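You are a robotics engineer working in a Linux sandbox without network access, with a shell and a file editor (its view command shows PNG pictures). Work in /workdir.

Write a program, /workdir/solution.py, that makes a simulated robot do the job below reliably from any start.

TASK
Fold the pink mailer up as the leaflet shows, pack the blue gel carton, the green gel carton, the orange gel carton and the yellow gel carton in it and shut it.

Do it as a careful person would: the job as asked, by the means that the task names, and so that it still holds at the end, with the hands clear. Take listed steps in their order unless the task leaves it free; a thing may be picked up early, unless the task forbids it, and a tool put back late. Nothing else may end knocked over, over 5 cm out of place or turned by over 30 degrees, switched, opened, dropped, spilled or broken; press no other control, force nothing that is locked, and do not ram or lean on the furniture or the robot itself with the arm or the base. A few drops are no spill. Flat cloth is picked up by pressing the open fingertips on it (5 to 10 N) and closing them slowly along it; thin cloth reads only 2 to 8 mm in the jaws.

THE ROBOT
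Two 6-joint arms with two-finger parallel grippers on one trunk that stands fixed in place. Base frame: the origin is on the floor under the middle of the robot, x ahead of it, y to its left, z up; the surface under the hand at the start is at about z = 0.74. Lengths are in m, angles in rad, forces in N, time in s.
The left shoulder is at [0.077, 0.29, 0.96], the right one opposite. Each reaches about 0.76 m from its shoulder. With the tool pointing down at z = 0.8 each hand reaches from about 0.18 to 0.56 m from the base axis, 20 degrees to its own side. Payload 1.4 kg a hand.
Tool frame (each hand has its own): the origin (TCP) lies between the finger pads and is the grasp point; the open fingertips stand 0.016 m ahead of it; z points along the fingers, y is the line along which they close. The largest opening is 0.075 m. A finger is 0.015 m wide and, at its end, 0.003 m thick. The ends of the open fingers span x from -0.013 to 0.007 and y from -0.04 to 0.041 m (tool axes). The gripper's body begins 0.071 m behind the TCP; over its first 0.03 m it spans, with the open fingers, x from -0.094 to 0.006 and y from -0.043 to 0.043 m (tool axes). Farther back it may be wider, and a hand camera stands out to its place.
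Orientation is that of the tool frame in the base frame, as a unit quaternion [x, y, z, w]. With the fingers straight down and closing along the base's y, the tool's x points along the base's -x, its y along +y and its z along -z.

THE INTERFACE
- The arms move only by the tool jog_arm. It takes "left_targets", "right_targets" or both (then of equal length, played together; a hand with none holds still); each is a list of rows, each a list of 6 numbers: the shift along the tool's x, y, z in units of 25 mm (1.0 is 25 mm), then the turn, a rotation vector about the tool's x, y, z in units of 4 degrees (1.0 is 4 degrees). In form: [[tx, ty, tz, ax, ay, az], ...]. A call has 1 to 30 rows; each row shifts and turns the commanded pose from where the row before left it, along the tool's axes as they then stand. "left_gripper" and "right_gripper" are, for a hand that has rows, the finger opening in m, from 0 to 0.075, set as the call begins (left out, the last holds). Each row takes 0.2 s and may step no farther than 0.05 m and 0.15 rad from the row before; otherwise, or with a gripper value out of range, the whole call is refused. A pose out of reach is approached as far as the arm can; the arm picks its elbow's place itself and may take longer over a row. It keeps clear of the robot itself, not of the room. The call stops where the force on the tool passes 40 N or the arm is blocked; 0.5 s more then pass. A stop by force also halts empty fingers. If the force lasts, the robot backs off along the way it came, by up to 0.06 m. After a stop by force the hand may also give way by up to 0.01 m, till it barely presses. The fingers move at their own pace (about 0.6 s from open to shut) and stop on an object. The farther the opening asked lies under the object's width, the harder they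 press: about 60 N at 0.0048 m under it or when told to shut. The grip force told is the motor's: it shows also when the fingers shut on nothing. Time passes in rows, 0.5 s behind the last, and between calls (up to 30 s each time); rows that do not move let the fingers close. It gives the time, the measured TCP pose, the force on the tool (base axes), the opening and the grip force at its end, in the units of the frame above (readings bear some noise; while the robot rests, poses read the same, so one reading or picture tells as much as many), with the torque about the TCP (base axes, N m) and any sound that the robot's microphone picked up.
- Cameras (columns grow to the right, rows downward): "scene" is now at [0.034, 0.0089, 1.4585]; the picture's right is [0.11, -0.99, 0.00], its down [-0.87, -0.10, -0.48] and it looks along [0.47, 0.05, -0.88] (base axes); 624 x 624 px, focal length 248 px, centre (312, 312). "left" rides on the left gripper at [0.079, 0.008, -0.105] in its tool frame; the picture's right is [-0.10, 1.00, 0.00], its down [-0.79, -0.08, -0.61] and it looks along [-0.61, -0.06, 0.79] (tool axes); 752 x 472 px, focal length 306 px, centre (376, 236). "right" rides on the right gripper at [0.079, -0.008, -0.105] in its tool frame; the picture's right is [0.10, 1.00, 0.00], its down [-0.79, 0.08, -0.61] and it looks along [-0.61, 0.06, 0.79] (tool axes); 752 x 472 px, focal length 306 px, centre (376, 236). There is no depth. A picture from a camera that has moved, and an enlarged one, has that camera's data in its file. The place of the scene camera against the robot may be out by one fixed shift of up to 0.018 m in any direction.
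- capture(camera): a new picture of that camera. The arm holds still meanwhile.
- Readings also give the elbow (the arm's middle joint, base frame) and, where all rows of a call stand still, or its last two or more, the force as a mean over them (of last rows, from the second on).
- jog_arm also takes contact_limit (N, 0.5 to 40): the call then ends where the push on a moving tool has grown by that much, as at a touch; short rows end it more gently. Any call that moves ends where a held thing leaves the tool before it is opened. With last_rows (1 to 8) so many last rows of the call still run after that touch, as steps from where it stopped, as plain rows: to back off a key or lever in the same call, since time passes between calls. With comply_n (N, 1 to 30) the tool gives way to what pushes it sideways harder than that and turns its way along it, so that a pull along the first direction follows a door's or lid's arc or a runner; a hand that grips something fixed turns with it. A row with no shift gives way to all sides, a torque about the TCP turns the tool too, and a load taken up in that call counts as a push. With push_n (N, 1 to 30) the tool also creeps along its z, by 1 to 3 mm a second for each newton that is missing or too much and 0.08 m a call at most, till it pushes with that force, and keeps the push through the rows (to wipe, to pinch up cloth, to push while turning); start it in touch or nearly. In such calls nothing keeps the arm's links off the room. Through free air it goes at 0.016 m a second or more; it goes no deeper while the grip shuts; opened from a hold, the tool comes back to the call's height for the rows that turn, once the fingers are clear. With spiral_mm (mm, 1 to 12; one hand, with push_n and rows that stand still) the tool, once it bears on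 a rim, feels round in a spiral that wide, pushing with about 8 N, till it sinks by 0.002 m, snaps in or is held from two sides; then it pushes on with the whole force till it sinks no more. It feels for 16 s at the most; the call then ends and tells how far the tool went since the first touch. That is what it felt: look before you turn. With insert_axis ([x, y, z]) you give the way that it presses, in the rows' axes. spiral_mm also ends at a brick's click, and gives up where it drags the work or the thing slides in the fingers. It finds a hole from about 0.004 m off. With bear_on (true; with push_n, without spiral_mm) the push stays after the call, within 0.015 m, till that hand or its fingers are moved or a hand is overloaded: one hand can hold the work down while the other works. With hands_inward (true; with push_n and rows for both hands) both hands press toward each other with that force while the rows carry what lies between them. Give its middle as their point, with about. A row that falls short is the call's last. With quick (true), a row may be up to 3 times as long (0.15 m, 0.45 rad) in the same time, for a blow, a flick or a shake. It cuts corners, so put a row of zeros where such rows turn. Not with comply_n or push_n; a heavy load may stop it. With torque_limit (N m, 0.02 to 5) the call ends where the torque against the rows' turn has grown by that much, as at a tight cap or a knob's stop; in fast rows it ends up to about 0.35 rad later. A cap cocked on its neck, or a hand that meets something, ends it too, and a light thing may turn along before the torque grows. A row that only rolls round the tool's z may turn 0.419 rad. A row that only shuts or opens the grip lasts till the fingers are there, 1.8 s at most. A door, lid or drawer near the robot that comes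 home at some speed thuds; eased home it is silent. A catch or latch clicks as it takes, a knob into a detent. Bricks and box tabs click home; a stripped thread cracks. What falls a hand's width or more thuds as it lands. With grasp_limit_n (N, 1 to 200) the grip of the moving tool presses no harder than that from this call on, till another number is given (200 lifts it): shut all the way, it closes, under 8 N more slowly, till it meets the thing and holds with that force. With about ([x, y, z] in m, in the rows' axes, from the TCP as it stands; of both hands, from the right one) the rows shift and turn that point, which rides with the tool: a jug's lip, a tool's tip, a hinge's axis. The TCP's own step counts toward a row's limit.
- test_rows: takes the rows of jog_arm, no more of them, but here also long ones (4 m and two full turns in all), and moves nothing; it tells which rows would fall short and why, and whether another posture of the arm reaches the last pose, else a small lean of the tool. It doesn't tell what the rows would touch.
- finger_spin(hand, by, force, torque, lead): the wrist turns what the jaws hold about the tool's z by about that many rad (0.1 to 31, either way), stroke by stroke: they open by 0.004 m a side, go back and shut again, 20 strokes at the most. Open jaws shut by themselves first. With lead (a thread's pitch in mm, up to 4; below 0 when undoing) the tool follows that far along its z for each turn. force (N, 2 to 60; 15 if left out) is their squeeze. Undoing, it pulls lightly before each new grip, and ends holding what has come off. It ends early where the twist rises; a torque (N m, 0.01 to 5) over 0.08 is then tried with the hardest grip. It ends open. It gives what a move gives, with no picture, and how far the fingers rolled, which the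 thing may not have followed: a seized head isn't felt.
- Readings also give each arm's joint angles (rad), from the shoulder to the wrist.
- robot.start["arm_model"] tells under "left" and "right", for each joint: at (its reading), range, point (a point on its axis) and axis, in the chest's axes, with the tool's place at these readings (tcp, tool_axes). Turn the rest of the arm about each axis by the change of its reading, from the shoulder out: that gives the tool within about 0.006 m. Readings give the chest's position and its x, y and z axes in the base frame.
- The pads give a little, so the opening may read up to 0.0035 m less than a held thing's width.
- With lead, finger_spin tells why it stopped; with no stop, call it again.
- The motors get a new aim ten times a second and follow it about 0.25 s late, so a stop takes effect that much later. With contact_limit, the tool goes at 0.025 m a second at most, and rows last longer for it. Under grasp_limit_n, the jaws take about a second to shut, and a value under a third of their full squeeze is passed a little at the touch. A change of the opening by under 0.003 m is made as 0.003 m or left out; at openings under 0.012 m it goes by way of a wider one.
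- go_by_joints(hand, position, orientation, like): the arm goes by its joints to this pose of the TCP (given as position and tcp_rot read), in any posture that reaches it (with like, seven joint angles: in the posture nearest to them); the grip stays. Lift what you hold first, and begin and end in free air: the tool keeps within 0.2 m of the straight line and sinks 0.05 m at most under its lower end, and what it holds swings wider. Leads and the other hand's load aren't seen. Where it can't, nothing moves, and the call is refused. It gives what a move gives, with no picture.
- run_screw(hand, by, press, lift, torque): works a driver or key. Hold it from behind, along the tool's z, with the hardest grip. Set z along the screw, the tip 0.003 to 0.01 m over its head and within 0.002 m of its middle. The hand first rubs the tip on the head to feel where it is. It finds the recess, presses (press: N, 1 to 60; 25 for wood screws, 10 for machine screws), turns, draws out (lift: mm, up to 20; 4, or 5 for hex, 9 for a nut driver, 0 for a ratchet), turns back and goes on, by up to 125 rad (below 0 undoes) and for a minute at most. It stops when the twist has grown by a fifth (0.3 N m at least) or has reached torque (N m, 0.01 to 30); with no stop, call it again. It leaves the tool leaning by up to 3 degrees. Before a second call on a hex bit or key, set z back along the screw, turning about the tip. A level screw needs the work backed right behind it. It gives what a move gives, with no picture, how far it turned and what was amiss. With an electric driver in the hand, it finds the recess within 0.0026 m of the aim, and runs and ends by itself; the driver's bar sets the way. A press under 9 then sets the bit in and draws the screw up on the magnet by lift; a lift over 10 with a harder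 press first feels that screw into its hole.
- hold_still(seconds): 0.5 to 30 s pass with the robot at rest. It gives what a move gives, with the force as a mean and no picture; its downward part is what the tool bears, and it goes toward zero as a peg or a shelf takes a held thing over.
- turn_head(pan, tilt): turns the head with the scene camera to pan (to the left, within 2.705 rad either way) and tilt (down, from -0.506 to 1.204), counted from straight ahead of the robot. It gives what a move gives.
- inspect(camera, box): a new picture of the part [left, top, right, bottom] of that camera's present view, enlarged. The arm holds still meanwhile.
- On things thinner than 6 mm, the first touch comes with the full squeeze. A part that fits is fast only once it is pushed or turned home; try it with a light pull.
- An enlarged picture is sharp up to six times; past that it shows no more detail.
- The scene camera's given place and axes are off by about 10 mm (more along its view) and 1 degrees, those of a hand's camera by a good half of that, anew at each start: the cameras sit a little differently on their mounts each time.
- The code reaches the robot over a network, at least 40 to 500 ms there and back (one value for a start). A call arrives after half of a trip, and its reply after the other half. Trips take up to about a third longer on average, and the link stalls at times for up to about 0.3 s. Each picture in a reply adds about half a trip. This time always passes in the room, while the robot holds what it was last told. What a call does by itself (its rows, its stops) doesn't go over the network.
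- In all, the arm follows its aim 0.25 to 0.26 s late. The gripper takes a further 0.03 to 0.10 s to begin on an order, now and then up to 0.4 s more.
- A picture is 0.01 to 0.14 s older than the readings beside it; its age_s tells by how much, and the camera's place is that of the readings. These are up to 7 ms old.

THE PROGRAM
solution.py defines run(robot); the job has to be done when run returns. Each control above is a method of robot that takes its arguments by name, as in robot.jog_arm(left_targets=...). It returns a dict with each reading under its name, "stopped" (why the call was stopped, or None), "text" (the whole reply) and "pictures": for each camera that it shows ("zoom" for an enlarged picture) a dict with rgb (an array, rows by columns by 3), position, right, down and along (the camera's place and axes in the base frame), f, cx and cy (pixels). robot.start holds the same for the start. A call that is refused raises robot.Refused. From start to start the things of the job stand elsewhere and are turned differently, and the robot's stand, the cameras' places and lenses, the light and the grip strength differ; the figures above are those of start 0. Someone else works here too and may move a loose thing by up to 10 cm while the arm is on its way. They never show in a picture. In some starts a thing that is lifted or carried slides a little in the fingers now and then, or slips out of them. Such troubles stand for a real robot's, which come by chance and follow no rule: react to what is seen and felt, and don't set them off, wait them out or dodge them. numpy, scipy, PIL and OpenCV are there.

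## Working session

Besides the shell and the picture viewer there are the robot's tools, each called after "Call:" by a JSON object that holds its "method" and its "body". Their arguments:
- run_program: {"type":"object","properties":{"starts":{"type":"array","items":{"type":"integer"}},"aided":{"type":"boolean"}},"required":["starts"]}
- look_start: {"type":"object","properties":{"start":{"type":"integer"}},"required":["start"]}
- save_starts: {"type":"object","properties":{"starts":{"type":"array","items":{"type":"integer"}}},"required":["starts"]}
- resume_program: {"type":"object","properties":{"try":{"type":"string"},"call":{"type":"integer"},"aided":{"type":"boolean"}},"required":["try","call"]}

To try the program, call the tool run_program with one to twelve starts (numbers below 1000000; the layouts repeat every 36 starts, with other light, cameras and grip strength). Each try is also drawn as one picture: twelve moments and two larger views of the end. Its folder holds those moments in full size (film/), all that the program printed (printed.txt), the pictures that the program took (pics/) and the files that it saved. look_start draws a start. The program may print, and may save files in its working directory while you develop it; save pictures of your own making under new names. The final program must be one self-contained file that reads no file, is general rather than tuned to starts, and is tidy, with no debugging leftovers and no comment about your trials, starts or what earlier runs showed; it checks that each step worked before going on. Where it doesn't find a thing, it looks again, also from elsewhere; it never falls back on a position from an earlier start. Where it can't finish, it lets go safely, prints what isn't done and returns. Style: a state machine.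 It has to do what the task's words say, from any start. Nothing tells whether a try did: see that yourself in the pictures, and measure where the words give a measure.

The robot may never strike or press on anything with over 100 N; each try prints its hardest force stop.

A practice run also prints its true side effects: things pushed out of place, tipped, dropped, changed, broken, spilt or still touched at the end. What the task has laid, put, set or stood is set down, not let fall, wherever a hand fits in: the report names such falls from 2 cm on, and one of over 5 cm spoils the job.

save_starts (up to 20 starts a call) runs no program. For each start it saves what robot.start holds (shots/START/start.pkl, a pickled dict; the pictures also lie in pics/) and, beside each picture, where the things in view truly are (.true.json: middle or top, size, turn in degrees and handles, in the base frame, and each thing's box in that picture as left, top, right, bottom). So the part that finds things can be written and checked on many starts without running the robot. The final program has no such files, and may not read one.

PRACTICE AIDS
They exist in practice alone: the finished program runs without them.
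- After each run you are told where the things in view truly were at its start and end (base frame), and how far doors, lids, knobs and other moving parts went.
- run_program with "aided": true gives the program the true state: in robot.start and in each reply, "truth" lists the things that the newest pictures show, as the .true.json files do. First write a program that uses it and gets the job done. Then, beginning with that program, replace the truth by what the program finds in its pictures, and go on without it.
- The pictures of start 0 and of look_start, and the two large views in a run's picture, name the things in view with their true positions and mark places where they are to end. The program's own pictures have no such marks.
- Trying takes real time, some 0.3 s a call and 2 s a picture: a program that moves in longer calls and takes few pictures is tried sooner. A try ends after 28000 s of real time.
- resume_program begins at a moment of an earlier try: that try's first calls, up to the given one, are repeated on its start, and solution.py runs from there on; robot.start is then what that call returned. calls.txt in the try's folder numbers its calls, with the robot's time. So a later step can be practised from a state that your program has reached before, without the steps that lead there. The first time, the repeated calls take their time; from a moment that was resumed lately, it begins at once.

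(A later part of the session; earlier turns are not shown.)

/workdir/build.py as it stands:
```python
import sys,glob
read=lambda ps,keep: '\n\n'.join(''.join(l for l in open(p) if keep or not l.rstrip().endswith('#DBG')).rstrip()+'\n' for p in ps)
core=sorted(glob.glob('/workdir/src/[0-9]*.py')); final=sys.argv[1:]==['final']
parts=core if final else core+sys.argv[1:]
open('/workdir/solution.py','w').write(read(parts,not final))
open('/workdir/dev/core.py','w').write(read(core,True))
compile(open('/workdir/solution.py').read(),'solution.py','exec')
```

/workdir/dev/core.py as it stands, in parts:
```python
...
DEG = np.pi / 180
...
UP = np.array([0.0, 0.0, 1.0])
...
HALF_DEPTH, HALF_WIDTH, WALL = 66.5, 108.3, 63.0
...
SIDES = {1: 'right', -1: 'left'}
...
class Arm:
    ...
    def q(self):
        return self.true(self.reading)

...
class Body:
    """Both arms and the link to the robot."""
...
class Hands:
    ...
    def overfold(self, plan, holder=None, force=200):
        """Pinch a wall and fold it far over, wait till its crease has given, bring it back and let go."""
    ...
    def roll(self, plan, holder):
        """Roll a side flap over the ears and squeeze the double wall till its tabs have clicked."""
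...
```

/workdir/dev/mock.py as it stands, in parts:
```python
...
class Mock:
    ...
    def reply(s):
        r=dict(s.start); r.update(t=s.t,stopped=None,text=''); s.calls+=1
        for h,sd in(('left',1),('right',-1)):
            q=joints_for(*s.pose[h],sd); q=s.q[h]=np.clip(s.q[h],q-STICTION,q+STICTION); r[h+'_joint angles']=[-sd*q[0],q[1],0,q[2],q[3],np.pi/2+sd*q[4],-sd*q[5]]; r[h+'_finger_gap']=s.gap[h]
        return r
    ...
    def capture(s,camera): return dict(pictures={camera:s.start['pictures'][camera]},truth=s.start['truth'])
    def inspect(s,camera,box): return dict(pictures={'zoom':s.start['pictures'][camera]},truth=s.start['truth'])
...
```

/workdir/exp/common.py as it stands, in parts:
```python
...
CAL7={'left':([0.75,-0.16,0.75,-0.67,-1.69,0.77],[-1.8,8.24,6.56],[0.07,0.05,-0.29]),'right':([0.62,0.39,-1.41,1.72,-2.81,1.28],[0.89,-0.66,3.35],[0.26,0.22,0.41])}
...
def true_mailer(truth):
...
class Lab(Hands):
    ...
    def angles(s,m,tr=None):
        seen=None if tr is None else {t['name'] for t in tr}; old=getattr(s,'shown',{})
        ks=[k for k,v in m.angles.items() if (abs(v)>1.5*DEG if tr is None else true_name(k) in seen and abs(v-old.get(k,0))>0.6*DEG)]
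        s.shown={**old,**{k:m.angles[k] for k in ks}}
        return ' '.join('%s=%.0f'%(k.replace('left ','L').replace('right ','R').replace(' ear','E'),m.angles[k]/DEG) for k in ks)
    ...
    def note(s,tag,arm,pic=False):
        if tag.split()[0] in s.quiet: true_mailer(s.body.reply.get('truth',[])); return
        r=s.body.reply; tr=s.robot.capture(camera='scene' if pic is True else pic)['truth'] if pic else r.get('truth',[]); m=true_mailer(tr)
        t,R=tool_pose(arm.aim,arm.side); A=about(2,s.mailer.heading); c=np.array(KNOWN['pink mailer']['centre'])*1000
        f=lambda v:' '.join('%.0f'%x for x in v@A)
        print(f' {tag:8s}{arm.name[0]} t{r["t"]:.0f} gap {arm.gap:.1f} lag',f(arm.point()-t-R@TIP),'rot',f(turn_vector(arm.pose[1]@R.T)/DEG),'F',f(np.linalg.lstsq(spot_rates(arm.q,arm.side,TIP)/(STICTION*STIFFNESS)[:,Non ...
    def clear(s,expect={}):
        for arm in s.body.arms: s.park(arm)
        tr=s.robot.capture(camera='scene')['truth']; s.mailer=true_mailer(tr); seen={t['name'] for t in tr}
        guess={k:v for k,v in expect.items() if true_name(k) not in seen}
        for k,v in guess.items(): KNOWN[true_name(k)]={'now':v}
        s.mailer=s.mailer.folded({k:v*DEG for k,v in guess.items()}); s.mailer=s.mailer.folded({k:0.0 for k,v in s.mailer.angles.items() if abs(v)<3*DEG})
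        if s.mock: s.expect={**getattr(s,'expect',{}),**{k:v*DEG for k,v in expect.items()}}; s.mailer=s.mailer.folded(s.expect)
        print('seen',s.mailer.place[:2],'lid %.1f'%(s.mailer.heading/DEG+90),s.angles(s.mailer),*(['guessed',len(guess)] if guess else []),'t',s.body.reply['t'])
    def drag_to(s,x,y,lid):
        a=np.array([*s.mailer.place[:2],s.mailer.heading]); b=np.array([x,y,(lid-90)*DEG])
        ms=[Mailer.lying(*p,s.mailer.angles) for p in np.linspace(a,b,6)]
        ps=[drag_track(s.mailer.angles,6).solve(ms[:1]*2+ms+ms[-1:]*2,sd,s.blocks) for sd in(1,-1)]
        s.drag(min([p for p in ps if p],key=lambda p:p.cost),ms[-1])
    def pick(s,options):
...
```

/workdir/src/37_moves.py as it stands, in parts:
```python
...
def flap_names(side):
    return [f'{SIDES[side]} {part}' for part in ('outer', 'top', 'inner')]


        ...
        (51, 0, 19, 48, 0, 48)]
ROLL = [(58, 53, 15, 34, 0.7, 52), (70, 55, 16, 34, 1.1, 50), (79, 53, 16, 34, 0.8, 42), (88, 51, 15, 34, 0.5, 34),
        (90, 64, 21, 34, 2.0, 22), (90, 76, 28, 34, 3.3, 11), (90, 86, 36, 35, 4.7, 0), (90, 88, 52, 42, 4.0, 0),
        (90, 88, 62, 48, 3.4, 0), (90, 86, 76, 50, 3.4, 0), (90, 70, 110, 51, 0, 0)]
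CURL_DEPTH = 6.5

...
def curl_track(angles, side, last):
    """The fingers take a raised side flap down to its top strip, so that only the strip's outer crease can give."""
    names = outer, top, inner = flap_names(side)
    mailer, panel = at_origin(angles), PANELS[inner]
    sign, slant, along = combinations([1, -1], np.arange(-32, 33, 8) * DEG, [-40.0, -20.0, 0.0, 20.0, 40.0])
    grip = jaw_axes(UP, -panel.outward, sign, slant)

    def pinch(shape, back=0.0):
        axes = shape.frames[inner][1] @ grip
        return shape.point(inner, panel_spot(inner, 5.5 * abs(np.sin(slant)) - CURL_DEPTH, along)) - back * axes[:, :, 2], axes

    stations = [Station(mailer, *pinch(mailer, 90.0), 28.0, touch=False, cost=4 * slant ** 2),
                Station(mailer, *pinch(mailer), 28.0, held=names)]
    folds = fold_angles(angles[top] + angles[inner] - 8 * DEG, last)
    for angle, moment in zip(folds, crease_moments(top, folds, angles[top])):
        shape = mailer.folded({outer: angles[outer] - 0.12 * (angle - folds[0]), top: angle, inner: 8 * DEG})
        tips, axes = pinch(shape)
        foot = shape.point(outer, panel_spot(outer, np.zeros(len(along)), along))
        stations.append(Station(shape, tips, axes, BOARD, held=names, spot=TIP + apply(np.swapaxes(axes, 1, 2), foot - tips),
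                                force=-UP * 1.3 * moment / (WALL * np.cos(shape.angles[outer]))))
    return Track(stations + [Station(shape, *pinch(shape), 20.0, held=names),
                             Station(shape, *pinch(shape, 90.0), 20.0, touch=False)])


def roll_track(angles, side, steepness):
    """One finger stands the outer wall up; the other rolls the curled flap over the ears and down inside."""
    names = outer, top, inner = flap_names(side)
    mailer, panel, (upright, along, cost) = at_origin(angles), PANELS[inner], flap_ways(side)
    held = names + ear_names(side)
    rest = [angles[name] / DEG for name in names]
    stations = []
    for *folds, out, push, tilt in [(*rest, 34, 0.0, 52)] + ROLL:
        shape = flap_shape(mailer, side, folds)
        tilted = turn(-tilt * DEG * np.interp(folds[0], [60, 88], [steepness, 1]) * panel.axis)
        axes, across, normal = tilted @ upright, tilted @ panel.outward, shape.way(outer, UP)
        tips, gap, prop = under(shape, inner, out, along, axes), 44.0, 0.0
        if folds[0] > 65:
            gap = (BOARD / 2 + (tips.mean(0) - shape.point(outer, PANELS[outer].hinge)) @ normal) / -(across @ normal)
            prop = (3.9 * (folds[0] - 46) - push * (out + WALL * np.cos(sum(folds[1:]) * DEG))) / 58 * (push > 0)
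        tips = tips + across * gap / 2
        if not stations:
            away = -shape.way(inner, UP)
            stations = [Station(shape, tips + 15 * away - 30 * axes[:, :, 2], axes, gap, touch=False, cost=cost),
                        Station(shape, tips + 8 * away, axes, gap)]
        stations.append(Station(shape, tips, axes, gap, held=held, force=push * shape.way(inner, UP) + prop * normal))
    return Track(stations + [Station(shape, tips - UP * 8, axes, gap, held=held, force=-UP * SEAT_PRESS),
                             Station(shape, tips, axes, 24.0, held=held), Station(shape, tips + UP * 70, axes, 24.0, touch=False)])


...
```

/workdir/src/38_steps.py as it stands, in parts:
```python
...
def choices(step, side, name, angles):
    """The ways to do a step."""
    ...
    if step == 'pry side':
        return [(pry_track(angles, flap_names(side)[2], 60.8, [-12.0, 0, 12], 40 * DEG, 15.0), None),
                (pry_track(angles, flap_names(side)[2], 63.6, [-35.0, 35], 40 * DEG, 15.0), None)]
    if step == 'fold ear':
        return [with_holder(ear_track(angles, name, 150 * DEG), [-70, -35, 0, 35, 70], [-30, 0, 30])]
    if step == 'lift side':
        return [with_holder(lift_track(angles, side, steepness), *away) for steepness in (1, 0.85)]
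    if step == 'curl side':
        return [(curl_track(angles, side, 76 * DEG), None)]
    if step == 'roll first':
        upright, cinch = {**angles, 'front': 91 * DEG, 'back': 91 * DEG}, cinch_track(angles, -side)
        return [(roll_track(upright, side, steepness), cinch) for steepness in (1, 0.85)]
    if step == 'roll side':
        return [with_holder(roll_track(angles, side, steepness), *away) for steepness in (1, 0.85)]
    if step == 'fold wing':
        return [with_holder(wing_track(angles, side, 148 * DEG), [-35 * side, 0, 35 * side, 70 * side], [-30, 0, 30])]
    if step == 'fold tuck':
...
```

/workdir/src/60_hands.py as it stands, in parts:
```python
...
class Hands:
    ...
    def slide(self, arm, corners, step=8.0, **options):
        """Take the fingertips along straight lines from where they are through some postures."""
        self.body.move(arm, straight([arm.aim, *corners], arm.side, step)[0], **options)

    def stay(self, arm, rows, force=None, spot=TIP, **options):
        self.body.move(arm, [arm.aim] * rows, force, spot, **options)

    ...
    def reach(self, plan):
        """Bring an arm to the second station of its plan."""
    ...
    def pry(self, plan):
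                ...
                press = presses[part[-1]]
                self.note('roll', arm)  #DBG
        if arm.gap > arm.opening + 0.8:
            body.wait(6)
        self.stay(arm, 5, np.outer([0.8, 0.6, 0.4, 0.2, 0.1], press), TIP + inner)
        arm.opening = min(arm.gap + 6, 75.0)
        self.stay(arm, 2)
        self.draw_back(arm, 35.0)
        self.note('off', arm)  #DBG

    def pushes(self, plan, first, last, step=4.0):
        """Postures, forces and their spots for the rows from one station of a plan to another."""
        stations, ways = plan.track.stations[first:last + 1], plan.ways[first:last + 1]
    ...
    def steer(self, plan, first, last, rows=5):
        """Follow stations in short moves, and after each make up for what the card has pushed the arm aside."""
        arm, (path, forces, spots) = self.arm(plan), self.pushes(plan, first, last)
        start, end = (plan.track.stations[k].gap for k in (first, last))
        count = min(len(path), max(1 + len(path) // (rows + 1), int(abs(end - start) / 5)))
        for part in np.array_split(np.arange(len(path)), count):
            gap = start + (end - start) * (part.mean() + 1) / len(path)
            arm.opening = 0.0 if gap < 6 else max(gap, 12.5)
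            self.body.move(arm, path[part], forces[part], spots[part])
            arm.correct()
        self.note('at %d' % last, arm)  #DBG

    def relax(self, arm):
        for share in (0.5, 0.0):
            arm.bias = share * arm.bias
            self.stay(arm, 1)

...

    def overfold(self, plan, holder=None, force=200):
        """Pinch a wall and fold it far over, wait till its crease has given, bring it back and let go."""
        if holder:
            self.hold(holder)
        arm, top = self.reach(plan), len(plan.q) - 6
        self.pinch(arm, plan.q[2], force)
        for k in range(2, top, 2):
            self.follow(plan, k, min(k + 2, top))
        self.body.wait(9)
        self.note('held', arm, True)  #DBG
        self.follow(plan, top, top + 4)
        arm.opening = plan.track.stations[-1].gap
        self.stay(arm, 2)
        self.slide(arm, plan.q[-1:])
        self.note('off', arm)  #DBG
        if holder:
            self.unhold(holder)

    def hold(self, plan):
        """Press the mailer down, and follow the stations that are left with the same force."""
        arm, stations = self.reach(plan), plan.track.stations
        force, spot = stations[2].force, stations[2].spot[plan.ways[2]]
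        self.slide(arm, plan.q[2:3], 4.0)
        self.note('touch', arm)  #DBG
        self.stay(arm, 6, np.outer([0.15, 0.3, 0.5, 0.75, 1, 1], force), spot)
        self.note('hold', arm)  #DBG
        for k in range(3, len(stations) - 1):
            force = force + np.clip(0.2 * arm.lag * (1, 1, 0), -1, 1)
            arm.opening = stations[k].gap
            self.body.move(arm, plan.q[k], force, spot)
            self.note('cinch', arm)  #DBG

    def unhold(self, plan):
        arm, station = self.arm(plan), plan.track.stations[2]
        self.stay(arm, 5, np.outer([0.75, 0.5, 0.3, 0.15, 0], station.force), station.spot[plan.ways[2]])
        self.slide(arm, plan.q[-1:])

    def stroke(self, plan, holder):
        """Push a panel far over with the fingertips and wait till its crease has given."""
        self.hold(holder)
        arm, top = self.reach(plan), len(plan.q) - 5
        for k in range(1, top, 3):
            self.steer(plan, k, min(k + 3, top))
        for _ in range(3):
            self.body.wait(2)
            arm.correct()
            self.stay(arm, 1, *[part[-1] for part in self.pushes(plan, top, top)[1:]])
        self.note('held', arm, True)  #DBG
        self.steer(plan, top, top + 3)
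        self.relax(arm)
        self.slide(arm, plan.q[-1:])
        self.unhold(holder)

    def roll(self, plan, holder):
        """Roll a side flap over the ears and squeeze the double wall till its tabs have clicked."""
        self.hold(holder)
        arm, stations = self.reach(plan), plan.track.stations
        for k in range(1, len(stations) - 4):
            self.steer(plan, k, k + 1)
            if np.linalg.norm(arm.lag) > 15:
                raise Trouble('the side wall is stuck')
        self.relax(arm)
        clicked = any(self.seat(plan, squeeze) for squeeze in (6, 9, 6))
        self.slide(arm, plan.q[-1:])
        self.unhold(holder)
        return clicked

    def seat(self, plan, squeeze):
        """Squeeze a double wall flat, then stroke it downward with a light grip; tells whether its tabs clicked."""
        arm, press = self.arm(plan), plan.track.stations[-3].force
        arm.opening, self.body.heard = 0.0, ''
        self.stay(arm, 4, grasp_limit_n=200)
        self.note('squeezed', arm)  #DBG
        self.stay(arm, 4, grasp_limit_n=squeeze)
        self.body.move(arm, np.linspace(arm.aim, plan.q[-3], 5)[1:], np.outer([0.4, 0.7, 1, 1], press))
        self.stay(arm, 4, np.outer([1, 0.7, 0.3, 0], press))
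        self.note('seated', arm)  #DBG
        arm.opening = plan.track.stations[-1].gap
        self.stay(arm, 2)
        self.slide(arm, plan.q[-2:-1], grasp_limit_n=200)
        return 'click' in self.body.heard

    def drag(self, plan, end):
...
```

View /workdir/runs/048_start7/film.png

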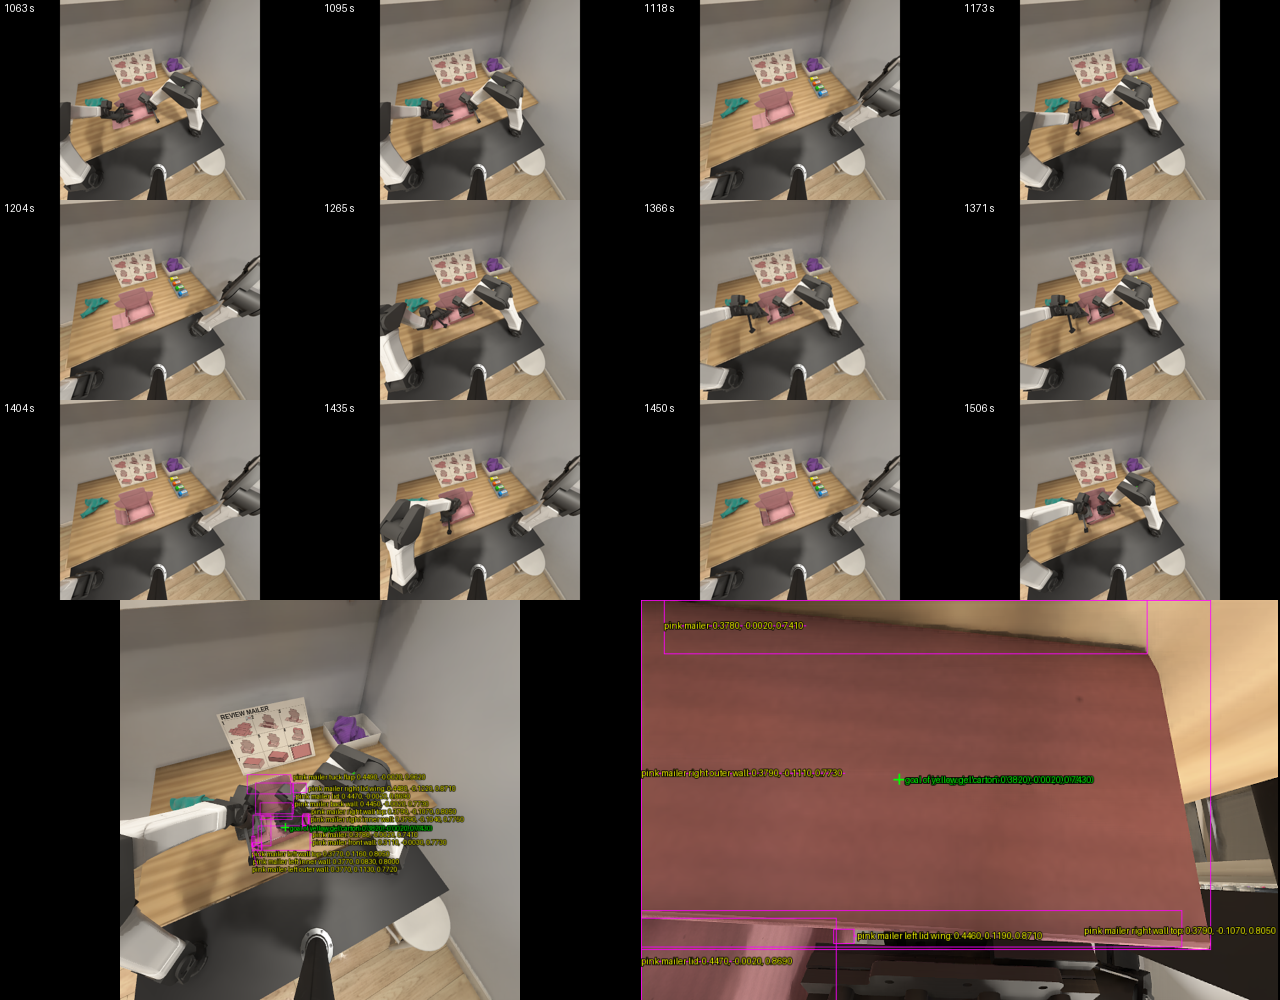

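```bash
cd /workdir; ls runs/048_start7/pics runs/048_start7/film | tr '\n' ' '; tail -22 runs/048_start7/calls.txt | tr '\n' ';'; head -12 runs/048_start7/printed.txt | cut -c1-170; grep -h "^ at" runs/046_start7/printed.txt runs/043_start7/printed.txt| tail -12 | cut -c1-150
```

```text
runs/048_start7/film: 00_1063s.png 01_1095s.png 02_1118s.png 03_1173s.png 04_1204s.png 05_1265s.png 06_1366s.png 07_1371s.png 08_1404s.png 09_1435s.png 10_1450s.png 11_1506s.png  runs/048_start7/pics: 559_scene.json 559_scene.png 568_scene.json 568_scene.png 593_scene.json 593_scene.png 605_scene.json 605_scene.png 632_scene.json 632_scene.png 644_scene.json 644_scene.png 679_scene.json 679_scene.png 693_scene.json 693_scene.png 702_scene.json 702_scene.png 707_scene.json 707_scene.png 643 1467.6 s jog_arm;644 1469.0 s jog_arm;645 1470.2 s jog_arm;646 1472.4 s jog_arm;647 1476.8 s jog_arm;648 1478.9 s jog_arm;649 1480.4 s jog_arm;650 1481.9 s jog_arm;651 1483.3 s jog_arm;652 1484.7 s jog_arm;653 1486.3 s jog_arm;654 1488.0 s jog_arm;655 1489.6 s jog_arm;656 1491.2 s jog_arm;657 1492.8 s jog_arm;658 1494.6 s jog_arm;659 1496.3 s jog_arm;660 1498.0 s jog_arm;661 1499.6 s jog_arm;662 1501.5 s jog_arm;663 1503.7 s jog_arm;664 1505.6 s jog_arm;seen [381.   0.] lid 0.0 front=88 back=89 RfrontE=90 RbackE=90 Router=90 Rtop=80 Rinner=99 LfrontE=75 LbackE=75 Linner=19 guessed 10 t 1117.8
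plan left cost 0.00 tip [-125.6  -19.4   34.5] z [ 5.4  2.2 -8.1] x [-4.4 -7.5 -5. ]
plan right cost 0.00 tip [ 70.  -30.    2.5] z [-1.8  1.  -9.8] x [ 9.8  0.1 -1.8]
 held    l t1173 gap 0.0 lag 0 -1 -2 rot 0 0 -0 F 1 -1 -1 | Rtop=81 LfrontE=153 LbackE=74 | moved 0 0 -0 -0
seen [381.   0.] lid 0.0 front=88 back=89 RfrontE=90 RbackE=90 Router=90 Rtop=81 Rinner=99 LfrontE=89 LbackE=74 Linner=19 guessed 1 t 1203.9
plan left cost 0.31 tip [-124.2   18.4   33.8] z [ 8.4  2.2 -5. ] x [ 2.8 -9.6  0.5]
plan right cost 0.00 tip [ 70.  -30.    2.5] z [-1.8  1.  -9.8] x [ 9.8  0.1 -1.8]
 held    l t1264 gap 0.0 lag 1 -0 1 rot -0 0 0 F -0 0 1 | LfrontE=91 LbackE=152 | moved 0 0 -0 -0
seen [381.   0.] lid 0.0 front=88 back=89 RfrontE=90 RbackE=90 Router=90 Rtop=81 Rinner=99 LfrontE=91 LbackE=89 Linner=19 guessed 1 t 1296.7
plan left cost 0.00 tip [-227.9  -30.     3.3] z [ 7.8  1.4 -6.1] x [ 1.1 -9.9 -0.9]
plan right cost 0.00 tip [ 70.  -30.    2.5] z [-1.8  1.  -9.8] x [ 9.8  0.1 -1.8]
 held    l t1370 gap 0.0 lag 1 0 -1 rot -0 0 -0 F 1 1 -1 | LbackE=91 Louter=89 Ltop=8 Linner=32 | moved 1 -0 -0 -0
```

```bash
cd /workdir; cat > exp/b.py <<'EOF'
def run(robot):
    b=Body(robot)
    for arm in b.arms: arm.offsets=np.array(CAL7[arm.name][0])*DEG
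    tr=robot.capture(camera='left')['truth']; tr+=robot.inspect(camera='scene',box=[170,220,330,340])['truth']
    m=true_mailer(robot.start['truth']+tr); print(m.place,m.heading/DEG,{k:round(v/DEG) for k,v in m.angles.items() if 'left' in k})
    for arm in b.arms:
        t,R=arm.pose
        for s in(1,-1): print(arm.name,[(t+R@np.array([x,s*arm.gap/2,16])-m.place)@m.axes for x in(-7,7)])
        print(R[:,2]@m.axes*10,R[:,0]@m.axes*10,b.reply[arm.name+'_wrist_force'])
EOF
python3 build.py exp/common.py exp/b.py
```

```text
(no output)
```

Call:
{"method": "resume_program", "body": {"try": "048_start7", "call": 662, "aided": true}}

```text
start 7: the program ran to its end; ended at 1503 s after 2 calls; force stops 0; side effects: box is still touched; box left side is still touched; box left inner is still touched; picture: runs/049_start7/film.png
truly, at the start (base frame, m): pink mailer middle [0.402, -0.069, 0.741], turned -71.0 degrees; blue gel carton middle [0.419, -0.454, 0.766], turned -90.0 degrees; pink mailer inside top [0.406, -0.068, 0.743], turned -71.0 degrees; green gel carton middle [0.489, -0.457, 0.766], turned -95.0 degrees; orange gel carton middle [0.559, -0.461, 0.766], turned -92.0 degrees; yellow gel carton middle [0.629, -0.465, 0.766], turned -96.0 degrees; pink mailer front wall middle [0.309, -0.1, 0.741], turned to 0.0 degrees (shut 90.0, open 0.0); pink mailer left front ear middle [0.267, 0.028, 0.741], turned to -0.0 degrees (shut 90.0, open 0.0); pink mailer left outer wall middle [0.357, 0.064, 0.741], turned to 0.0 degrees (shut 90.0, open 0.0); pink mailer left wall top middle [0.346, 0.097, 0.741], turned to 0.0 degrees (shut 90.0, open 0.0); pink mailer left inner wall middle [0.335, 0.129, 0.741], turned to 0.0 degrees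 (shut 90.0, open 0.0); pink mailer right front ear middle [0.353, -0.227, 0.741], turned to -0.0 degrees (shut 90.0, open 0.0); pink mailer back wall middle [0.495, -0.038, 0.741], turned to -0.0 degrees (shut 90.0, open 0.0); pink mailer left back ear middle [0.451, 0.09, 0.741], turned to 0.0 degrees (shut 90.0, open 0.0); pink mailer right outer wall middle [0.446, -0.202, 0.741], turned to 0.0 degrees (shut 90.0, open 0.0); pink mailer right wall top middle [0.458, -0.235, 0.741], turned to 0.0 degrees (shut 90.0, open 0.0)
truly, at the end (base frame, m): pink mailer middle [0.378, -0.002, 0.741], turned -90.0 degrees; pink mailer left inner wall middle [0.378, 0.069, 0.811], turned to 24.7 degrees (shut 90.0, open 0.0); pink mailer left wall top middle [0.377, 0.103, 0.806], turned to 58.6 degrees (shut 90.0, open 0.0); pink mailer front wall middle [0.311, -0.003, 0.773], turned to 88.0 degrees (shut 90.0, open 0.0); pink mailer left front ear middle [0.34, 0.102, 0.773], turned to 91.2 degrees (shut 90.0, open 0.0); pink mailer left outer wall middle [0.377, 0.106, 0.773], turned to 90.4 degrees (shut 90.0, open 0.0); pink mailer right inner wall middle [0.379, -0.104, 0.775], turned to 98.6 degrees (shut 90.0, open 0.0); pink mailer right outer wall middle [0.379, -0.111, 0.773], turned to 89.6 degrees (shut 90.0, open 0.0); pink mailer right wall top middle [0.379, -0.107, 0.805], turned to 80.6 degrees (shut 90.0, open 0.0); pink mailer back wall middle [0.445, -0.002, 0.773], turned to 89.1 degrees (shut 90.0, open 0.0); pink mailer left lid wing middle [0.446, 0.119, 0.871], turned to 0.3 degrees (shut 90.0, open 0.0); pink mailer lid middle [0.447, -0.002, 0.869], turned to -0.5 degrees (shut 90.0, open 0.0); pink mailer right lid wing middle [0.448, -0.122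, 0.871], turned to 0.9 degrees (shut 90.0, open 0.0); pink mailer tuck flap middle [0.449, -0.002, 0.962], turned to 0.0 degrees (shut 90.0, open 0.0); teal face towel middle [0.625, 0.369, 0.762], its own corners [[0.718, 0.442, 0.745], [0.629, 0.341, 0.743], [0.689, 0.337, 0.753], [0.527, 0.482, 0.743]], 24% lying open
truly, parts that move: pink mailer front wall turns from 90 (shut) to 0 (open) degrees: 0 at the start, 0 to 88 on the way, 88 at the end; pink mailer left front ear turns from 90 (shut) to 0 (open) degrees: -0 at the start, -0 to 152.8 on the way, 91.2 at the end; pink mailer left outer wall turns from 90 (shut) to 0 (open) degrees: 0 at the start, 0 to 90.4 on the way, 90.4 at the end; pink mailer left wall top turns from 90 (shut) to 0 (open) degrees: 0 at the start, 0 to 75.9 on the way, 58.6 at the end; pink mailer left inner wall turns from 90 (shut) to 0 (open) degrees: 0 at the start, 0 to 35.1 on the way, 24.7 at the end; pink mailer right front ear turns from 90 (shut) to 0 (open) degrees: -0 at the start, -0 to 89.6 on the way, 89.6 at the end; pink mailer back wall turns from 90 (shut) to 0 (open) degrees: -0 at the start, -0 to 89.1 on the way, 89.1 at the end; pink mailer left back ear turns from 90 (shut) to 0 (open) degrees: 0 at the start, 0 to 152 on the way, 90.5 at the end
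[378.2  -2.5 741.4] -89.49854011000517 {'left front ear': 91, 'left back ear': 90, 'left outer': 90, 'left top': 59, 'left inner': 25, 'left wing': 0}
left [array([-108.6,  -19.4,   63.7]), array([-108. ,  -32.8,   59.7])]
left [array([-66.3, -19.9,  72.6]), array([-65.6, -33.3,  68.6])]
[ 2.   2.9 -9.4] [ 0.5 -9.6 -2.8] [-3.4, 4.3, 10.5]
right [array([ 17.3, -31. ,   7.3]), array([ 28.7, -31.2,  -0.8])]
right [array([ 17.3, -31. ,   7.3]), array([ 28.7, -31.2,  -0.8])]
[-5.8  0.  -8.1] [ 8.1 -0.1 -5.8] [-0.9, 0.3, 20.8]
```

```bash
cd /workdir; python3 - <<'EOF'
p='src/37_moves.py'; s=open(p).read()
a=s.index('ROLL = ['); b=s.index('CURL_DEPTH =')
s=s[:a]+'''ROLL = [(58, 53, 15, 34, 0.7, 54), (70, 55, 16, 34, 1.1, 53), (79, 53, 16, 34, 0.8, 50), (88, 51, 15, 34, 0.7, 45),
        (90, 64, 21, 34, 2.6, 37), (90, 76, 28, 34, 4.2, 28), (90, 86, 36, 35, 5.0, 17), (90, 88, 52, 42, 4.0, 6),
        (90, 88, 62, 48, 3.4, 0), (90, 86, 76, 50, 3.4, 0), (90, 70, 110, 51, 0, 0)]
'''+s[b:]
s=s.replace("[(*rest, 34, 0.0, 52)]","[(*rest, 34, 0.0, 54)]").replace("force=-UP * 1.3 * moment / (WALL","force=-UP * 0.9 * moment / (WALL")
s=s.replace("np.interp(folds[0], [60, 88], [steepness, 1])","np.interp(sum(folds), [130, 190], [steepness, 1])")
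open(p,'w').write(s)
EOF
sed -i 's/curl_track(angles, side, 76 \* DEG)/curl_track(angles, side, 83 * DEG)/' src/38_steps.py
cat > exp/a.py <<'EOF'
def steps(lab):
    C=lambda step,sd=0,n=None:lab.pick(choices(step,sd,n,lab.mailer.angles))
    lab.clear({'front':88,'back':89,'right outer':90,'right top':80,'right inner':99,'left inner':19,'right front ear':90,'left front ear':90,'right back ear':90,'left back ear':90,'left outer':51})
    sd=-1; o,tp,n=flap_names(sd)
    lab.quiet=('touch','hold','pinch')
    lab.overfold(C('curl side',sd)[0],None,35); lab.clear({o:46,tp:49,n:13})
    print(lab.roll(*C('roll side',sd))); lab.clear({n:99,tp:80,o:90})
def run(robot):
    lab=Lab(robot)
    try: steps(lab)
    except Trouble as e: print('TROUBLE',e)
EOF
python3 build.py exp/common.py exp/a.py; python3 dev/mock.py 7 @381,0,0 | cut -c1-150 | grep -v "^ "; grep -n "140[0-9]\.[0-9] s" runs/048_start7/calls.txt; cd dev; python3 f5.py roll,curl "[(380,0),(420,100)]" "[-20,0,20]"
```

```text
seen [381.   0.] lid 0.0 front=88 back=89 RfrontE=90 RbackE=90 Router=90 Rtop=80 Rinner=99 LfrontE=90 LbackE=90 Louter=51 Linner=19 guessed 11 t 7.600
plan left cost 0.02 tip [-149.4  -40.    50.3] z [ 3.3  2.8 -9. ] x [ 0.9 -9.6 -2.6]
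seen [381.   0.] lid 0.0 front=88 back=89 RfrontE=90 RbackE=90 Router=90 Rtop=80 Rinner=99 LfrontE=90 LbackE=90 Louter=46 Ltop=49 Linner=13 guessed 3 
plan left cost 0.00 tip [-159.6  -30.    68.5] z [ 7.8  2.8 -5.7] x [ 2.2 -9.6 -1.6]
plan right cost 0.43 tip [ 20.  -30.    4.6] z [-5.9 -0.  -8.1] x [ 8.1 -0.  -5.9]
False
seen [381.   0.] lid 0.0 front=88 back=89 RfrontE=90 RbackE=90 Router=90 Rtop=80 Rinner=99 LfrontE=90 LbackE=90 Louter=90 Ltop=80 Linner=99 guessed 3 
start 7 sim 137 calls 65 cpu 2.7
621:621 1400.5 s jog_arm
622:622 1404.1 s jog_arm
623:623 1404.5 s capture
624:624 1409.1 s jog_arm
curlL1 0.0s [23]; rollL1 0.1s [12, 12]; curlR2 0.0s [14]; rollR2 0.3s [16, 16]; curlR1 0.0s [23]; rollR1 0.1s [12, 12]; curlL2 0.0s [14]; rollL2 0.3s [16, 16]; 
                    curlL1  rollL1  curlR2  rollR2  curlR1  rollR1  curlL2  rollL2
 380    0 lid -20    0.01L    -       -       -      0.05R    -      0.02L   0.09L 0.7s
 380    0 lid   0    0.01L    -      0.02R   0.11R   0.01R    -      0.02L   0.11L 0.7s
 380    0 lid  20    0.05L    -      0.02R   0.09R   0.01R    -       -       -    0.7s
 420  100 lid -20    0.01L    -      0.02L   0.29R   0.04L   0.14R   0.02L   0.05L 0.7s
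 420  100 lid   0    0.01L    -      0.08R   0.34R   0.08R   0.16R   0.02L   0.05L 0.7s
 420  100 lid  20    0.01L   0.27L   0.02R   0.05R   0.03R    -      0.03L   0.33L 0.7s
```

Call:
{"method": "resume_program", "body": {"try": "048_start7", "call": 622, "aided": true}}

```text
start 7: the program ran to its end; ended at 1586 s after 81 calls; force stops 0; side effects: none; picture: runs/050_start7/film.png
truly, at the start (base frame, m): pink mailer middle [0.402, -0.069, 0.741], turned -71.0 degrees; blue gel carton middle [0.419, -0.454, 0.766], turned -90.0 degrees; pink mailer inside top [0.406, -0.068, 0.743], turned -71.0 degrees; green gel carton middle [0.489, -0.457, 0.766], turned -95.0 degrees; orange gel carton middle [0.559, -0.461, 0.766], turned -92.0 degrees; yellow gel carton middle [0.629, -0.465, 0.766], turned -96.0 degrees; pink mailer front wall middle [0.309, -0.1, 0.741], turned to 0.0 degrees (shut 90.0, open 0.0); pink mailer left front ear middle [0.267, 0.028, 0.741], turned to -0.0 degrees (shut 90.0, open 0.0); pink mailer left outer wall middle [0.357, 0.064, 0.741], turned to 0.0 degrees (shut 90.0, open 0.0); pink mailer left wall top middle [0.346, 0.097, 0.741], turned to 0.0 degrees (shut 90.0, open 0.0); pink mailer left inner wall middle [0.335, 0.129, 0.741], turned to 0.0 degrees (shut 90.0, open 0.0); pink mailer right front ear middle [0.353, -0.227, 0.741], turned to -0.0 degrees (shut 90.0, open 0.0); pink mailer back wall middle [0.495, -0.038, 0.741], turned to -0.0 degrees (shut 90.0, open 0.0); pink mailer left back ear middle [0.451, 0.09, 0.741], turned to 0.0 degrees (shut 90.0, open 0.0); pink mailer right outer wall middle [0.446, -0.202, 0.741], turned to 0.0 degrees (shut 90.0, open 0.0); pink mailer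 right wall top middle [0.458, -0.235, 0.741], turned to 0.0 degrees (shut 90.0, open 0.0)
truly, at the end (base frame, m): pink mailer middle [0.378, -0.002, 0.741], turned -90.0 degrees; blue gel carton middle [0.419, -0.454, 0.766], turned -90.0 degrees; pink mailer inside top [0.382, -0.002, 0.743], turned -90.0 degrees; green gel carton middle [0.489, -0.457, 0.766], turned -95.0 degrees; orange gel carton middle [0.559, -0.461, 0.766], turned -92.0 degrees; yellow gel carton middle [0.629, -0.465, 0.766], turned -96.0 degrees; carton board middle [0.524, -0.459, 0.744], turned -93.0 degrees
truly, parts that move: pink mailer front wall turns from 90 (shut) to 0 (open) degrees: 0 at the start, 0 to 89.2 on the way, 89.2 at the end; pink mailer left front ear turns from 90 (shut) to 0 (open) degrees: -0 at the start, -0 to 152.8 on the way, 89.6 at the end; pink mailer left outer wall turns from 90 (shut) to 0 (open) degrees: 0 at the start, 0 to 90.4 on the way, 89.6 at the end; pink mailer left wall top turns from 90 (shut) to 0 (open) degrees: 0 at the start, 0 to 99.2 on the way, 84.7 at the end; pink mailer left inner wall turns from 90 (shut) to 0 (open) degrees: 0 at the start, 0 to 99.3 on the way, 94.6 at the end; pink mailer right front ear turns from 90 (shut) to 0 (open) degrees: -0 at the start, -0 to 89.6 on the way, 89.6 at the end; pink mailer back wall turns from 90 (shut) to 0 (open) degrees: -0 at the start, -0 to 89.3 on the way, 89.3 at the end; pink mailer left back ear turns from 90 (shut) to 0 (open) degrees: 0 at the start, 0 to 152 on the way, 89.6 at the end
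inner=18 | moved 0 0 1 1
 at 12   l t1447 gap 2.7 lag -1 -2 0 rot -0 0 -0 F 0 1 -2 | Louter=44 Linner=12 | moved 1 -2 1 0
 off     l t1452 gap 19.8 lag -0 -1 -0 rot -1 -0 -0 F 0 0 3 | Rtop=81 Linner=16 | moved 1 -2 -0 0
seen [379.  -2.] lid 0.0 front=88 back=89 RfrontE=90 RbackE=90 Router=90 Rtop=81 Rinner=99 LfrontE=91 LbackE=90 Louter=46 Ltop=49 Linner=13 guessed 3 t 1457.1
plan left cost 0.00 tip [-159.6  -30.    68.5] z [ 7.8  2.8 -5.7] x [ 2.2 -9.6 -1.6]
plan right cost 0.50 tip [ 20.  -30.    4.6] z [-5.9  0.  -8.1] x [ 8.1 -0.  -5.9]
 at 2    l t1496 gap 43.7 lag 0 -2 -0 rot -1 -0 -0 F 3 1 -2 | Louter=44 Ltop=46 Linner=16 | moved 0 0 -0 0
 at 3    l t1499 gap 43.7 lag -0 -0 -0 rot 0 -0 -0 F 2 1 -2 | Louter=55 Linner=19 | moved 0 0 -0 0
 at 4    l t1502 gap 43.3 lag 1 -0 2 rot -1 -0 0 F 2 1 -2 | Louter=71 | moved 0 0 -0 0
 at 5    l t1504 gap 46.4 lag 4 -0 6 rot 1 -1 -1 F 2 1 -3 | Louter=84 | moved 0 0 -0 0
 at 6    l t1505 gap 46.4 lag -2 0 -5 rot 0 1 0 F 1 -0 -0 | Louter=86 Linner=20 | moved 0 0 -0 0
 at 7    l t1507 gap 49.4 lag -2 -1 -4 rot -0 1 -0 F 1 -0 -2 | Louter=87 Ltop=61 Linner=24 | moved 0 0 -0 0
 at 8    l t1509 gap 49.8 lag -4 -2 -4 rot -0 1 0 F 0 -0 -4 | Ltop=75 Linner=29 | moved 0 0 -0 0
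 at 9    l t1511 gap 45.6 lag -1 -1 -0 rot -1 -0 0 F 0 -0 -4 | Louter=90 Ltop=82 Linner=31 | moved 0 0 -0 0
 at 10   l t1514 gap 39.5 lag 1 -1 3 rot 0 -0 -0 F -0 -0 -1 | Ltop=96 Linner=34 | moved 0 0 -0 0
 at 11   l t1515 gap 37.6 lag 2 0 3 rot 0 -0 0 F 0 0 -3 | Ltop=99 Linner=42 | moved 0 0 -0 0
 at 12   l t1517 gap 31.5 lag 2 3 2 rot 1 -0 -0 F 1 1 -6 | Linner=54 | moved 0 0 -0 0
   SOUND t1526 heard: click, click
 at 13   l t1526 gap 12.5 lag 3 2 2 rot 0 -1 -0 F -0 0 -2 | front=89 LfrontE=90 LbackE=90 Louter=90 Ltop=80 Linner=99 | moved 6 1 -0 1
 squeezedl t1530 gap 8.7 lag 3 2 2 rot 1 -1 0 F -0 -0 0 | Ltop=81 | moved 4 1 1 1
 seated  l t1536 gap 9.5 lag 1 -1 -4 rot -0 -0 -0 F -0 -0 -1 | Ltop=82 Linner=98 | moved 2 -0 -0 1
 squeezedl t1541 gap 8.7 lag -0 -1 -2 rot -1 -0 -0 F -0 -0 4 | Ltop=83 Linner=97 | moved 1 -0 1 1
 seated  l t1547 gap 9.1 lag 0 -1 -1 rot -0 -0 -0 F 0 0 -3 |  | moved 1 -0 -0 0
 squeezedl t1552 gap 8.7 lag -0 -2 0 rot -1 0 -0 F -0 -0 3 | Ltop=84 Linner=96 | moved 0 0 1 1
 seated  l t1557 gap 9.1 lag -1 -3 -2 rot -1 0 -0 F 0 0 -3 | Ltop=85 Linner=96 | moved -0 -1 -0 0
False
seen [378.  -2.] lid 0.0 front=89 back=89 RfrontE=90 RbackE=90 Router=90 Rtop=81 Rinner=99 LfrontE=90 LbackE=90 Louter=90 Ltop=80 Linner=99 guessed 3 t 1584.9
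```

```bash
cd /workdir; python3 - <<'EOF'
p='src/60_hands.py'; s=open(p).read()
s=s.replace('''        arm, stations = self.reach(plan), plan.track.stations
        for k in range(1, len(stations) - 4):
''','''        arm, stations, self.body.heard = self.reach(plan), plan.track.stations, ''
        for k in range(1, len(stations) - 4):
''').replace('''        clicked = any(self.seat(plan, squeeze) for squeeze in (6, 9, 6))
        self.slide(arm, plan.q[-1:])
        self.unhold(holder)
        return clicked
''','''        for squeeze in (6, 9, 6):
            if self.body.heard.count('click') < 2:
                self.seat(plan, squeeze)
        arm.opening = stations[-1].gap
        self.stay(arm, 2)
        self.slide(arm, plan.q[-2:])
        self.unhold(holder)
        return self.body.heard.count('click') >= 2
''').replace("with a light grip; tells whether its tabs clicked.","with a light grip.").replace("arm.opening, self.body.heard = 0.0, ''","arm.opening = 0.0").replace("        return 'click' in self.body.heard\n","")
s=s.replace('''    def stroke(self, plan, holder):
        """Push a panel far over with the fingertips and wait till its crease has given."""
        self.hold(holder)
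''','''    def stroke(self, plan, holder=None):
        """Push a panel far over with the fingertips and wait till its crease has given."""
        if holder:
            self.hold(holder)
''').replace('''        self.relax(arm)
        self.slide(arm, plan.q[-1:])
        self.unhold(holder)
''','''        self.relax(arm)
        self.slide(arm, plan.q[-1:])
        if holder:
            self.unhold(holder)
''')
s=s.replace("def overfold(self, plan, holder=None, force=200):","def overfold(self, plan, force=200):").replace('''        if holder:
            self.hold(holder)
        arm, top = self.reach(plan), len(plan.q) - 6''','''        arm, top = self.reach(plan), len(plan.q) - 6''').replace('''        self.note('off', arm)  #DBG
        if holder:
            self.unhold(holder)
''','''        self.note('off', arm)  #DBG
''')
open(p,'w').write(s)
EOF
cat > exp/a.py <<'EOF'
BOX={'front':89,'back':89,**{f'{s} {k}':v for s in('left','right') for k,v in {'outer':90,'top':82,'inner':98,'front ear':90,'back ear':90}.items()}}
def steps(lab):
    C=lambda step,sd=0,n=None:lab.pick(choices(step,sd,n,lab.mailer.angles))
    lab.clear(BOX)
    lab.quiet=('touch','hold','pinch')
    lab.drag_to(440,0,0); 
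    if lab.mock: lab.robot.start['truth'][0]['centre'][0]=.44
    lab.clear(BOX)
    lab.overfold(*C('fold tuck')); lab.clear({**BOX,'tuck':47})
    for sd in(1,-1):
        lab.stroke(*C('fold wing',sd)); lab.clear({**BOX,SIDES[sd]+' wing':88})
    if lab.mock: C('tuck in')
def run(robot):
    lab=Lab(robot)
    try: steps(lab)
    except Trouble as e: print('TROUBLE',e)
EOF
python3 build.py exp/common.py exp/a.py; python3 dev/mock.py 7 @381,0,0 | cut -c1-150 | grep -v "^ \|^seen"; tail -2 runs/050_start7/calls.txt
```

```text
plan left cost 0.06 tip [-74.4  70.5 228. ] z [ 8.7 -0.1 -5. ] x [5.  0.2 8.7]
plan right cost 0.00 tip [138.6  76.5 123.3] z [-8.7  0.  -5. ] x [-4.8 -3.1  8.2]
plan left cost 0.14 tip [-0.  -0.   4.7] z [-2.2  5.4 -8.1] x [ 2.4 -7.8 -5.9]
plan left cost 0.00 tip [-138.6   76.5  123.3] z [ 8.7  0.  -5. ] x [ 4.8 -3.1  8.2]
plan right cost 0.14 tip [-0.  -0.   4.7] z [ 2.2  5.4 -8.1] x [-2.4 -7.8 -5.9]
plan right cost 0.00 tip [-25.   49.  219.3] z [-4.2  4.2 -8.1] x [ 9.   1.  -4.2]
plan left cost 0.49 tip [-105.5  -45.    67.1] z [ 3.7  1.7 -9.1] x [ 0.3 -9.9 -1.7]
start 7 sim 216 calls 90 cpu 10.4
702 1584.9 s jog_arm
703 1585.4 s capture
```

Call:
{"method": "resume_program", "body": {"try": "050_start7", "call": 702, "aided": true}}

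```text
start 7: the program ran to its end; ended at 1877 s after 122 calls; force stops 0; side effects: none; picture: runs/051_start7/film.png
truly, at the start (base frame, m): pink mailer middle [0.402, -0.069, 0.741], turned -71.0 degrees; blue gel carton middle [0.419, -0.454, 0.766], turned -90.0 degrees; pink mailer inside top [0.406, -0.068, 0.743], turned -71.0 degrees; green gel carton middle [0.489, -0.457, 0.766], turned -95.0 degrees; orange gel carton middle [0.559, -0.461, 0.766], turned -92.0 degrees; yellow gel carton middle [0.629, -0.465, 0.766], turned -96.0 degrees; pink mailer front wall middle [0.309, -0.1, 0.741], turned to 0.0 degrees (shut 90.0, open 0.0); pink mailer left front ear middle [0.267, 0.028, 0.741], turned to -0.0 degrees (shut 90.0, open 0.0); pink mailer left outer wall middle [0.357, 0.064, 0.741], turned to 0.0 degrees (shut 90.0, open 0.0); pink mailer left wall top middle [0.346, 0.097, 0.741], turned to 0.0 degrees (shut 90.0, open 0.0); pink mailer left inner wall middle [0.335, 0.129, 0.741], turned to 0.0 degrees (shut 90.0, open 0.0); pink mailer right front ear middle [0.353, -0.227, 0.741], turned to -0.0 degrees (shut 90.0, open 0.0); pink mailer back wall middle [0.495, -0.038, 0.741], turned to -0.0 degrees (shut 90.0, open 0.0); pink mailer left back ear middle [0.451, 0.09, 0.741], turned to 0.0 degrees (shut 90.0, open 0.0); pink mailer right outer wall middle [0.446, -0.202, 0.741], turned to 0.0 degrees (shut 90.0, open 0.0); pink mailer right wall top middle [0.458, -0.235, 0.741], turned to 0.0 degrees (shut 90.0, open 0.0)
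truly, at the end (base frame, m): pink mailer middle [0.444, 0.002, 0.741], turned -90.0 degrees; blue gel carton middle [0.419, -0.454, 0.766], turned -90.0 degrees; pink mailer inside top [0.448, 0.001, 0.743], turned -90.0 degrees; green gel carton middle [0.489, -0.457, 0.766], turned -95.0 degrees; orange gel carton middle [0.559, -0.461, 0.766], turned -92.0 degrees; yellow gel carton middle [0.629, -0.465, 0.766], turned -96.0 degrees; carton board middle [0.524, -0.459, 0.744], turned -93.0 degrees
truly, parts that move: pink mailer front wall turns from 90 (shut) to 0 (open) degrees: 0 at the start, 0 to 90.5 on the way, 90.1 at the end; pink mailer left front ear turns from 90 (shut) to 0 (open) degrees: -0 at the start, -0 to 91.4 on the way, 89.6 at the end; pink mailer left outer wall turns from 90 (shut) to 0 (open) degrees: 0 at the start, 0 to 90.4 on the way, 89.6 at the end; pink mailer left wall top turns from 90 (shut) to 0 (open) degrees: 0 at the start, 0 to 99.2 on the way, 84.7 at the end; pink mailer left inner wall turns from 90 (shut) to 0 (open) degrees: 0 at the start, 0 to 99.3 on the way, 94.6 at the end; pink mailer right front ear turns from 90 (shut) to 0 (open) degrees: -0 at the start, -0 to -0 on the way, -0 at the end; pink mailer back wall turns from 90 (shut) to 0 (open) degrees: -0 at the start, -0 to 91.2 on the way, 89.1 at the end; pink mailer left back ear turns from 90 (shut) to 0 (open) degrees: 0 at the start, 0 to 90.6 on the way, 89.6 at the end
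back=90 lid=10 tuck=68 | moved 0 1 -0 1
 at 9    r t1659 gap 2.3 lag -1 -3 -2 rot -0 -0 0 F -1 2 -5 | tuck=80 | moved 0 1 1 1
 held    r t1669 gap 2.3 lag -1 -2 -2 rot 0 -0 0 F -1 2 -5 | tuck=81 | moved 0 1 -0 1
 at 13   r t1674 gap 2.3 lag 0 -1 0 rot 0 -0 0 F 1 -0 0 | lid=1 tuck=46 | moved -1 2 1 0
 off     r t1679 gap 30.0 lag -1 0 -1 rot -0 -0 -0 F 2 -2 0 |  | moved -1 2 -0 0
seen [442.   0.] lid 0.0 front=89 back=89 tuck=47 RfrontE=90 RbackE=90 Router=90 Rtop=82 Rinner=98 LfrontE=90 LbackE=90 Louter=90 Ltop=82 Linner=98 guessed 13 t 1683.2
plan right cost 0.00 tip [138.6  76.5 123.3] z [-8.7  0.  -5. ] x [-4.8 -3.1  8.2]
plan left cost 0.14 tip [0.  0.  4.7] z [-2.2  5.4 -8.1] x [ 2.4 -7.8 -5.9]
 at 4    r t1721 gap 0.0 lag -1 -1 -1 rot 0 -0 -0 F -1 -3 -0 | front=90 back=91 lid=6 tuck=42 Rtop=81 Rinner=99 Rwing=28 Ltop=85 Linner=95 | moved 0 0 -0 0
 at 7    r t1724 gap 0.0 lag -1 0 3 rot 0 0 0 F -4 -0 0 | Rwing=66 | moved 0 0 -0 0
 at 10   r t1728 gap 0.0 lag -1 0 3 rot 0 1 0 F -3 1 -1 | back=90 lid=-1 Rwing=112 | moved 0 0 -0 0
 at 13   r t1732 gap 0.0 lag 4 2 1 rot 0 -0 -1 F -2 1 -1 | back=88 lid=-4 Rwing=150 | moved 0 0 -0 0
 held    r t1744 gap 0.0 lag -2 1 -1 rot -0 -0 0 F -1 1 0 | lid=-4 Rwing=154 | moved 0 0 -0 0
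 at 16   r t1750 gap 0.0 lag 1 -2 -0 rot -1 0 -0 F 1 -1 0 | lid=-2 Rwing=93 | moved 0 0 -0 0
seen [442.   0.] lid 0.0 front=89 back=89 tuck=42 RfrontE=90 RbackE=90 Router=90 Rtop=82 Rinner=98 Rwing=88 LfrontE=90 LbackE=90 Louter=90 Ltop=82 Linner=98 guessed 13 t 1776.0
plan left cost 0.00 tip [-138.6   76.5  123.3] z [ 8.7 -0.  -5. ] x [ 4.8 -3.1  8.2]
plan right cost 0.11 tip [35.  -0.   4.7] z [ 2.2  5.4 -8.1] x [-2.4 -7.8 -5.9]
 at 4    l t1817 gap 0.0 lag 2 -1 -3 rot -1 0 0 F 1 -4 -0 | front=90 back=91 lid=5 Rtop=81 Rinner=99 Rwing=92 Ltop=85 Linner=95 Lwing=22 | moved 0 1 -0 0
 at 7    l t1821 gap 0.0 lag 1 2 3 rot 1 -0 -0 F 3 -2 0 | Lwing=58 | moved 0 1 -0 0
 at 10   l t1824 gap 0.0 lag 3 -0 3 rot 0 -0 -0 F 2 1 -0 | back=90 lid=-2 Lwing=110 | moved 0 1 -0 0
 at 13   l t1828 gap 0.0 lag -2 4 2 rot 1 0 0 F 2 1 -1 | back=88 lid=-6 Lwing=150 | moved 0 1 -0 0
 held    l t1841 gap 0.0 lag 1 -2 -2 rot -0 0 -0 F 1 0 -0 | lid=-4 Lwing=148 | moved 0 1 -0 0
 at 16   l t1847 gap 0.0 lag -1 -1 -1 rot -0 -0 0 F -1 -0 1 | back=89 lid=-1 Lwing=89 | moved 0 1 -0 0
seen [444.   2.] lid 0.0 front=89 back=89 tuck=42 RfrontE=90 RbackE=90 Router=90 Rtop=82 Rinner=98 Rwing=92 LfrontE=90 LbackE=90 Louter=90 Ltop=82 Linner=98 Lwing=88 guessed 13 t 1875.9
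```

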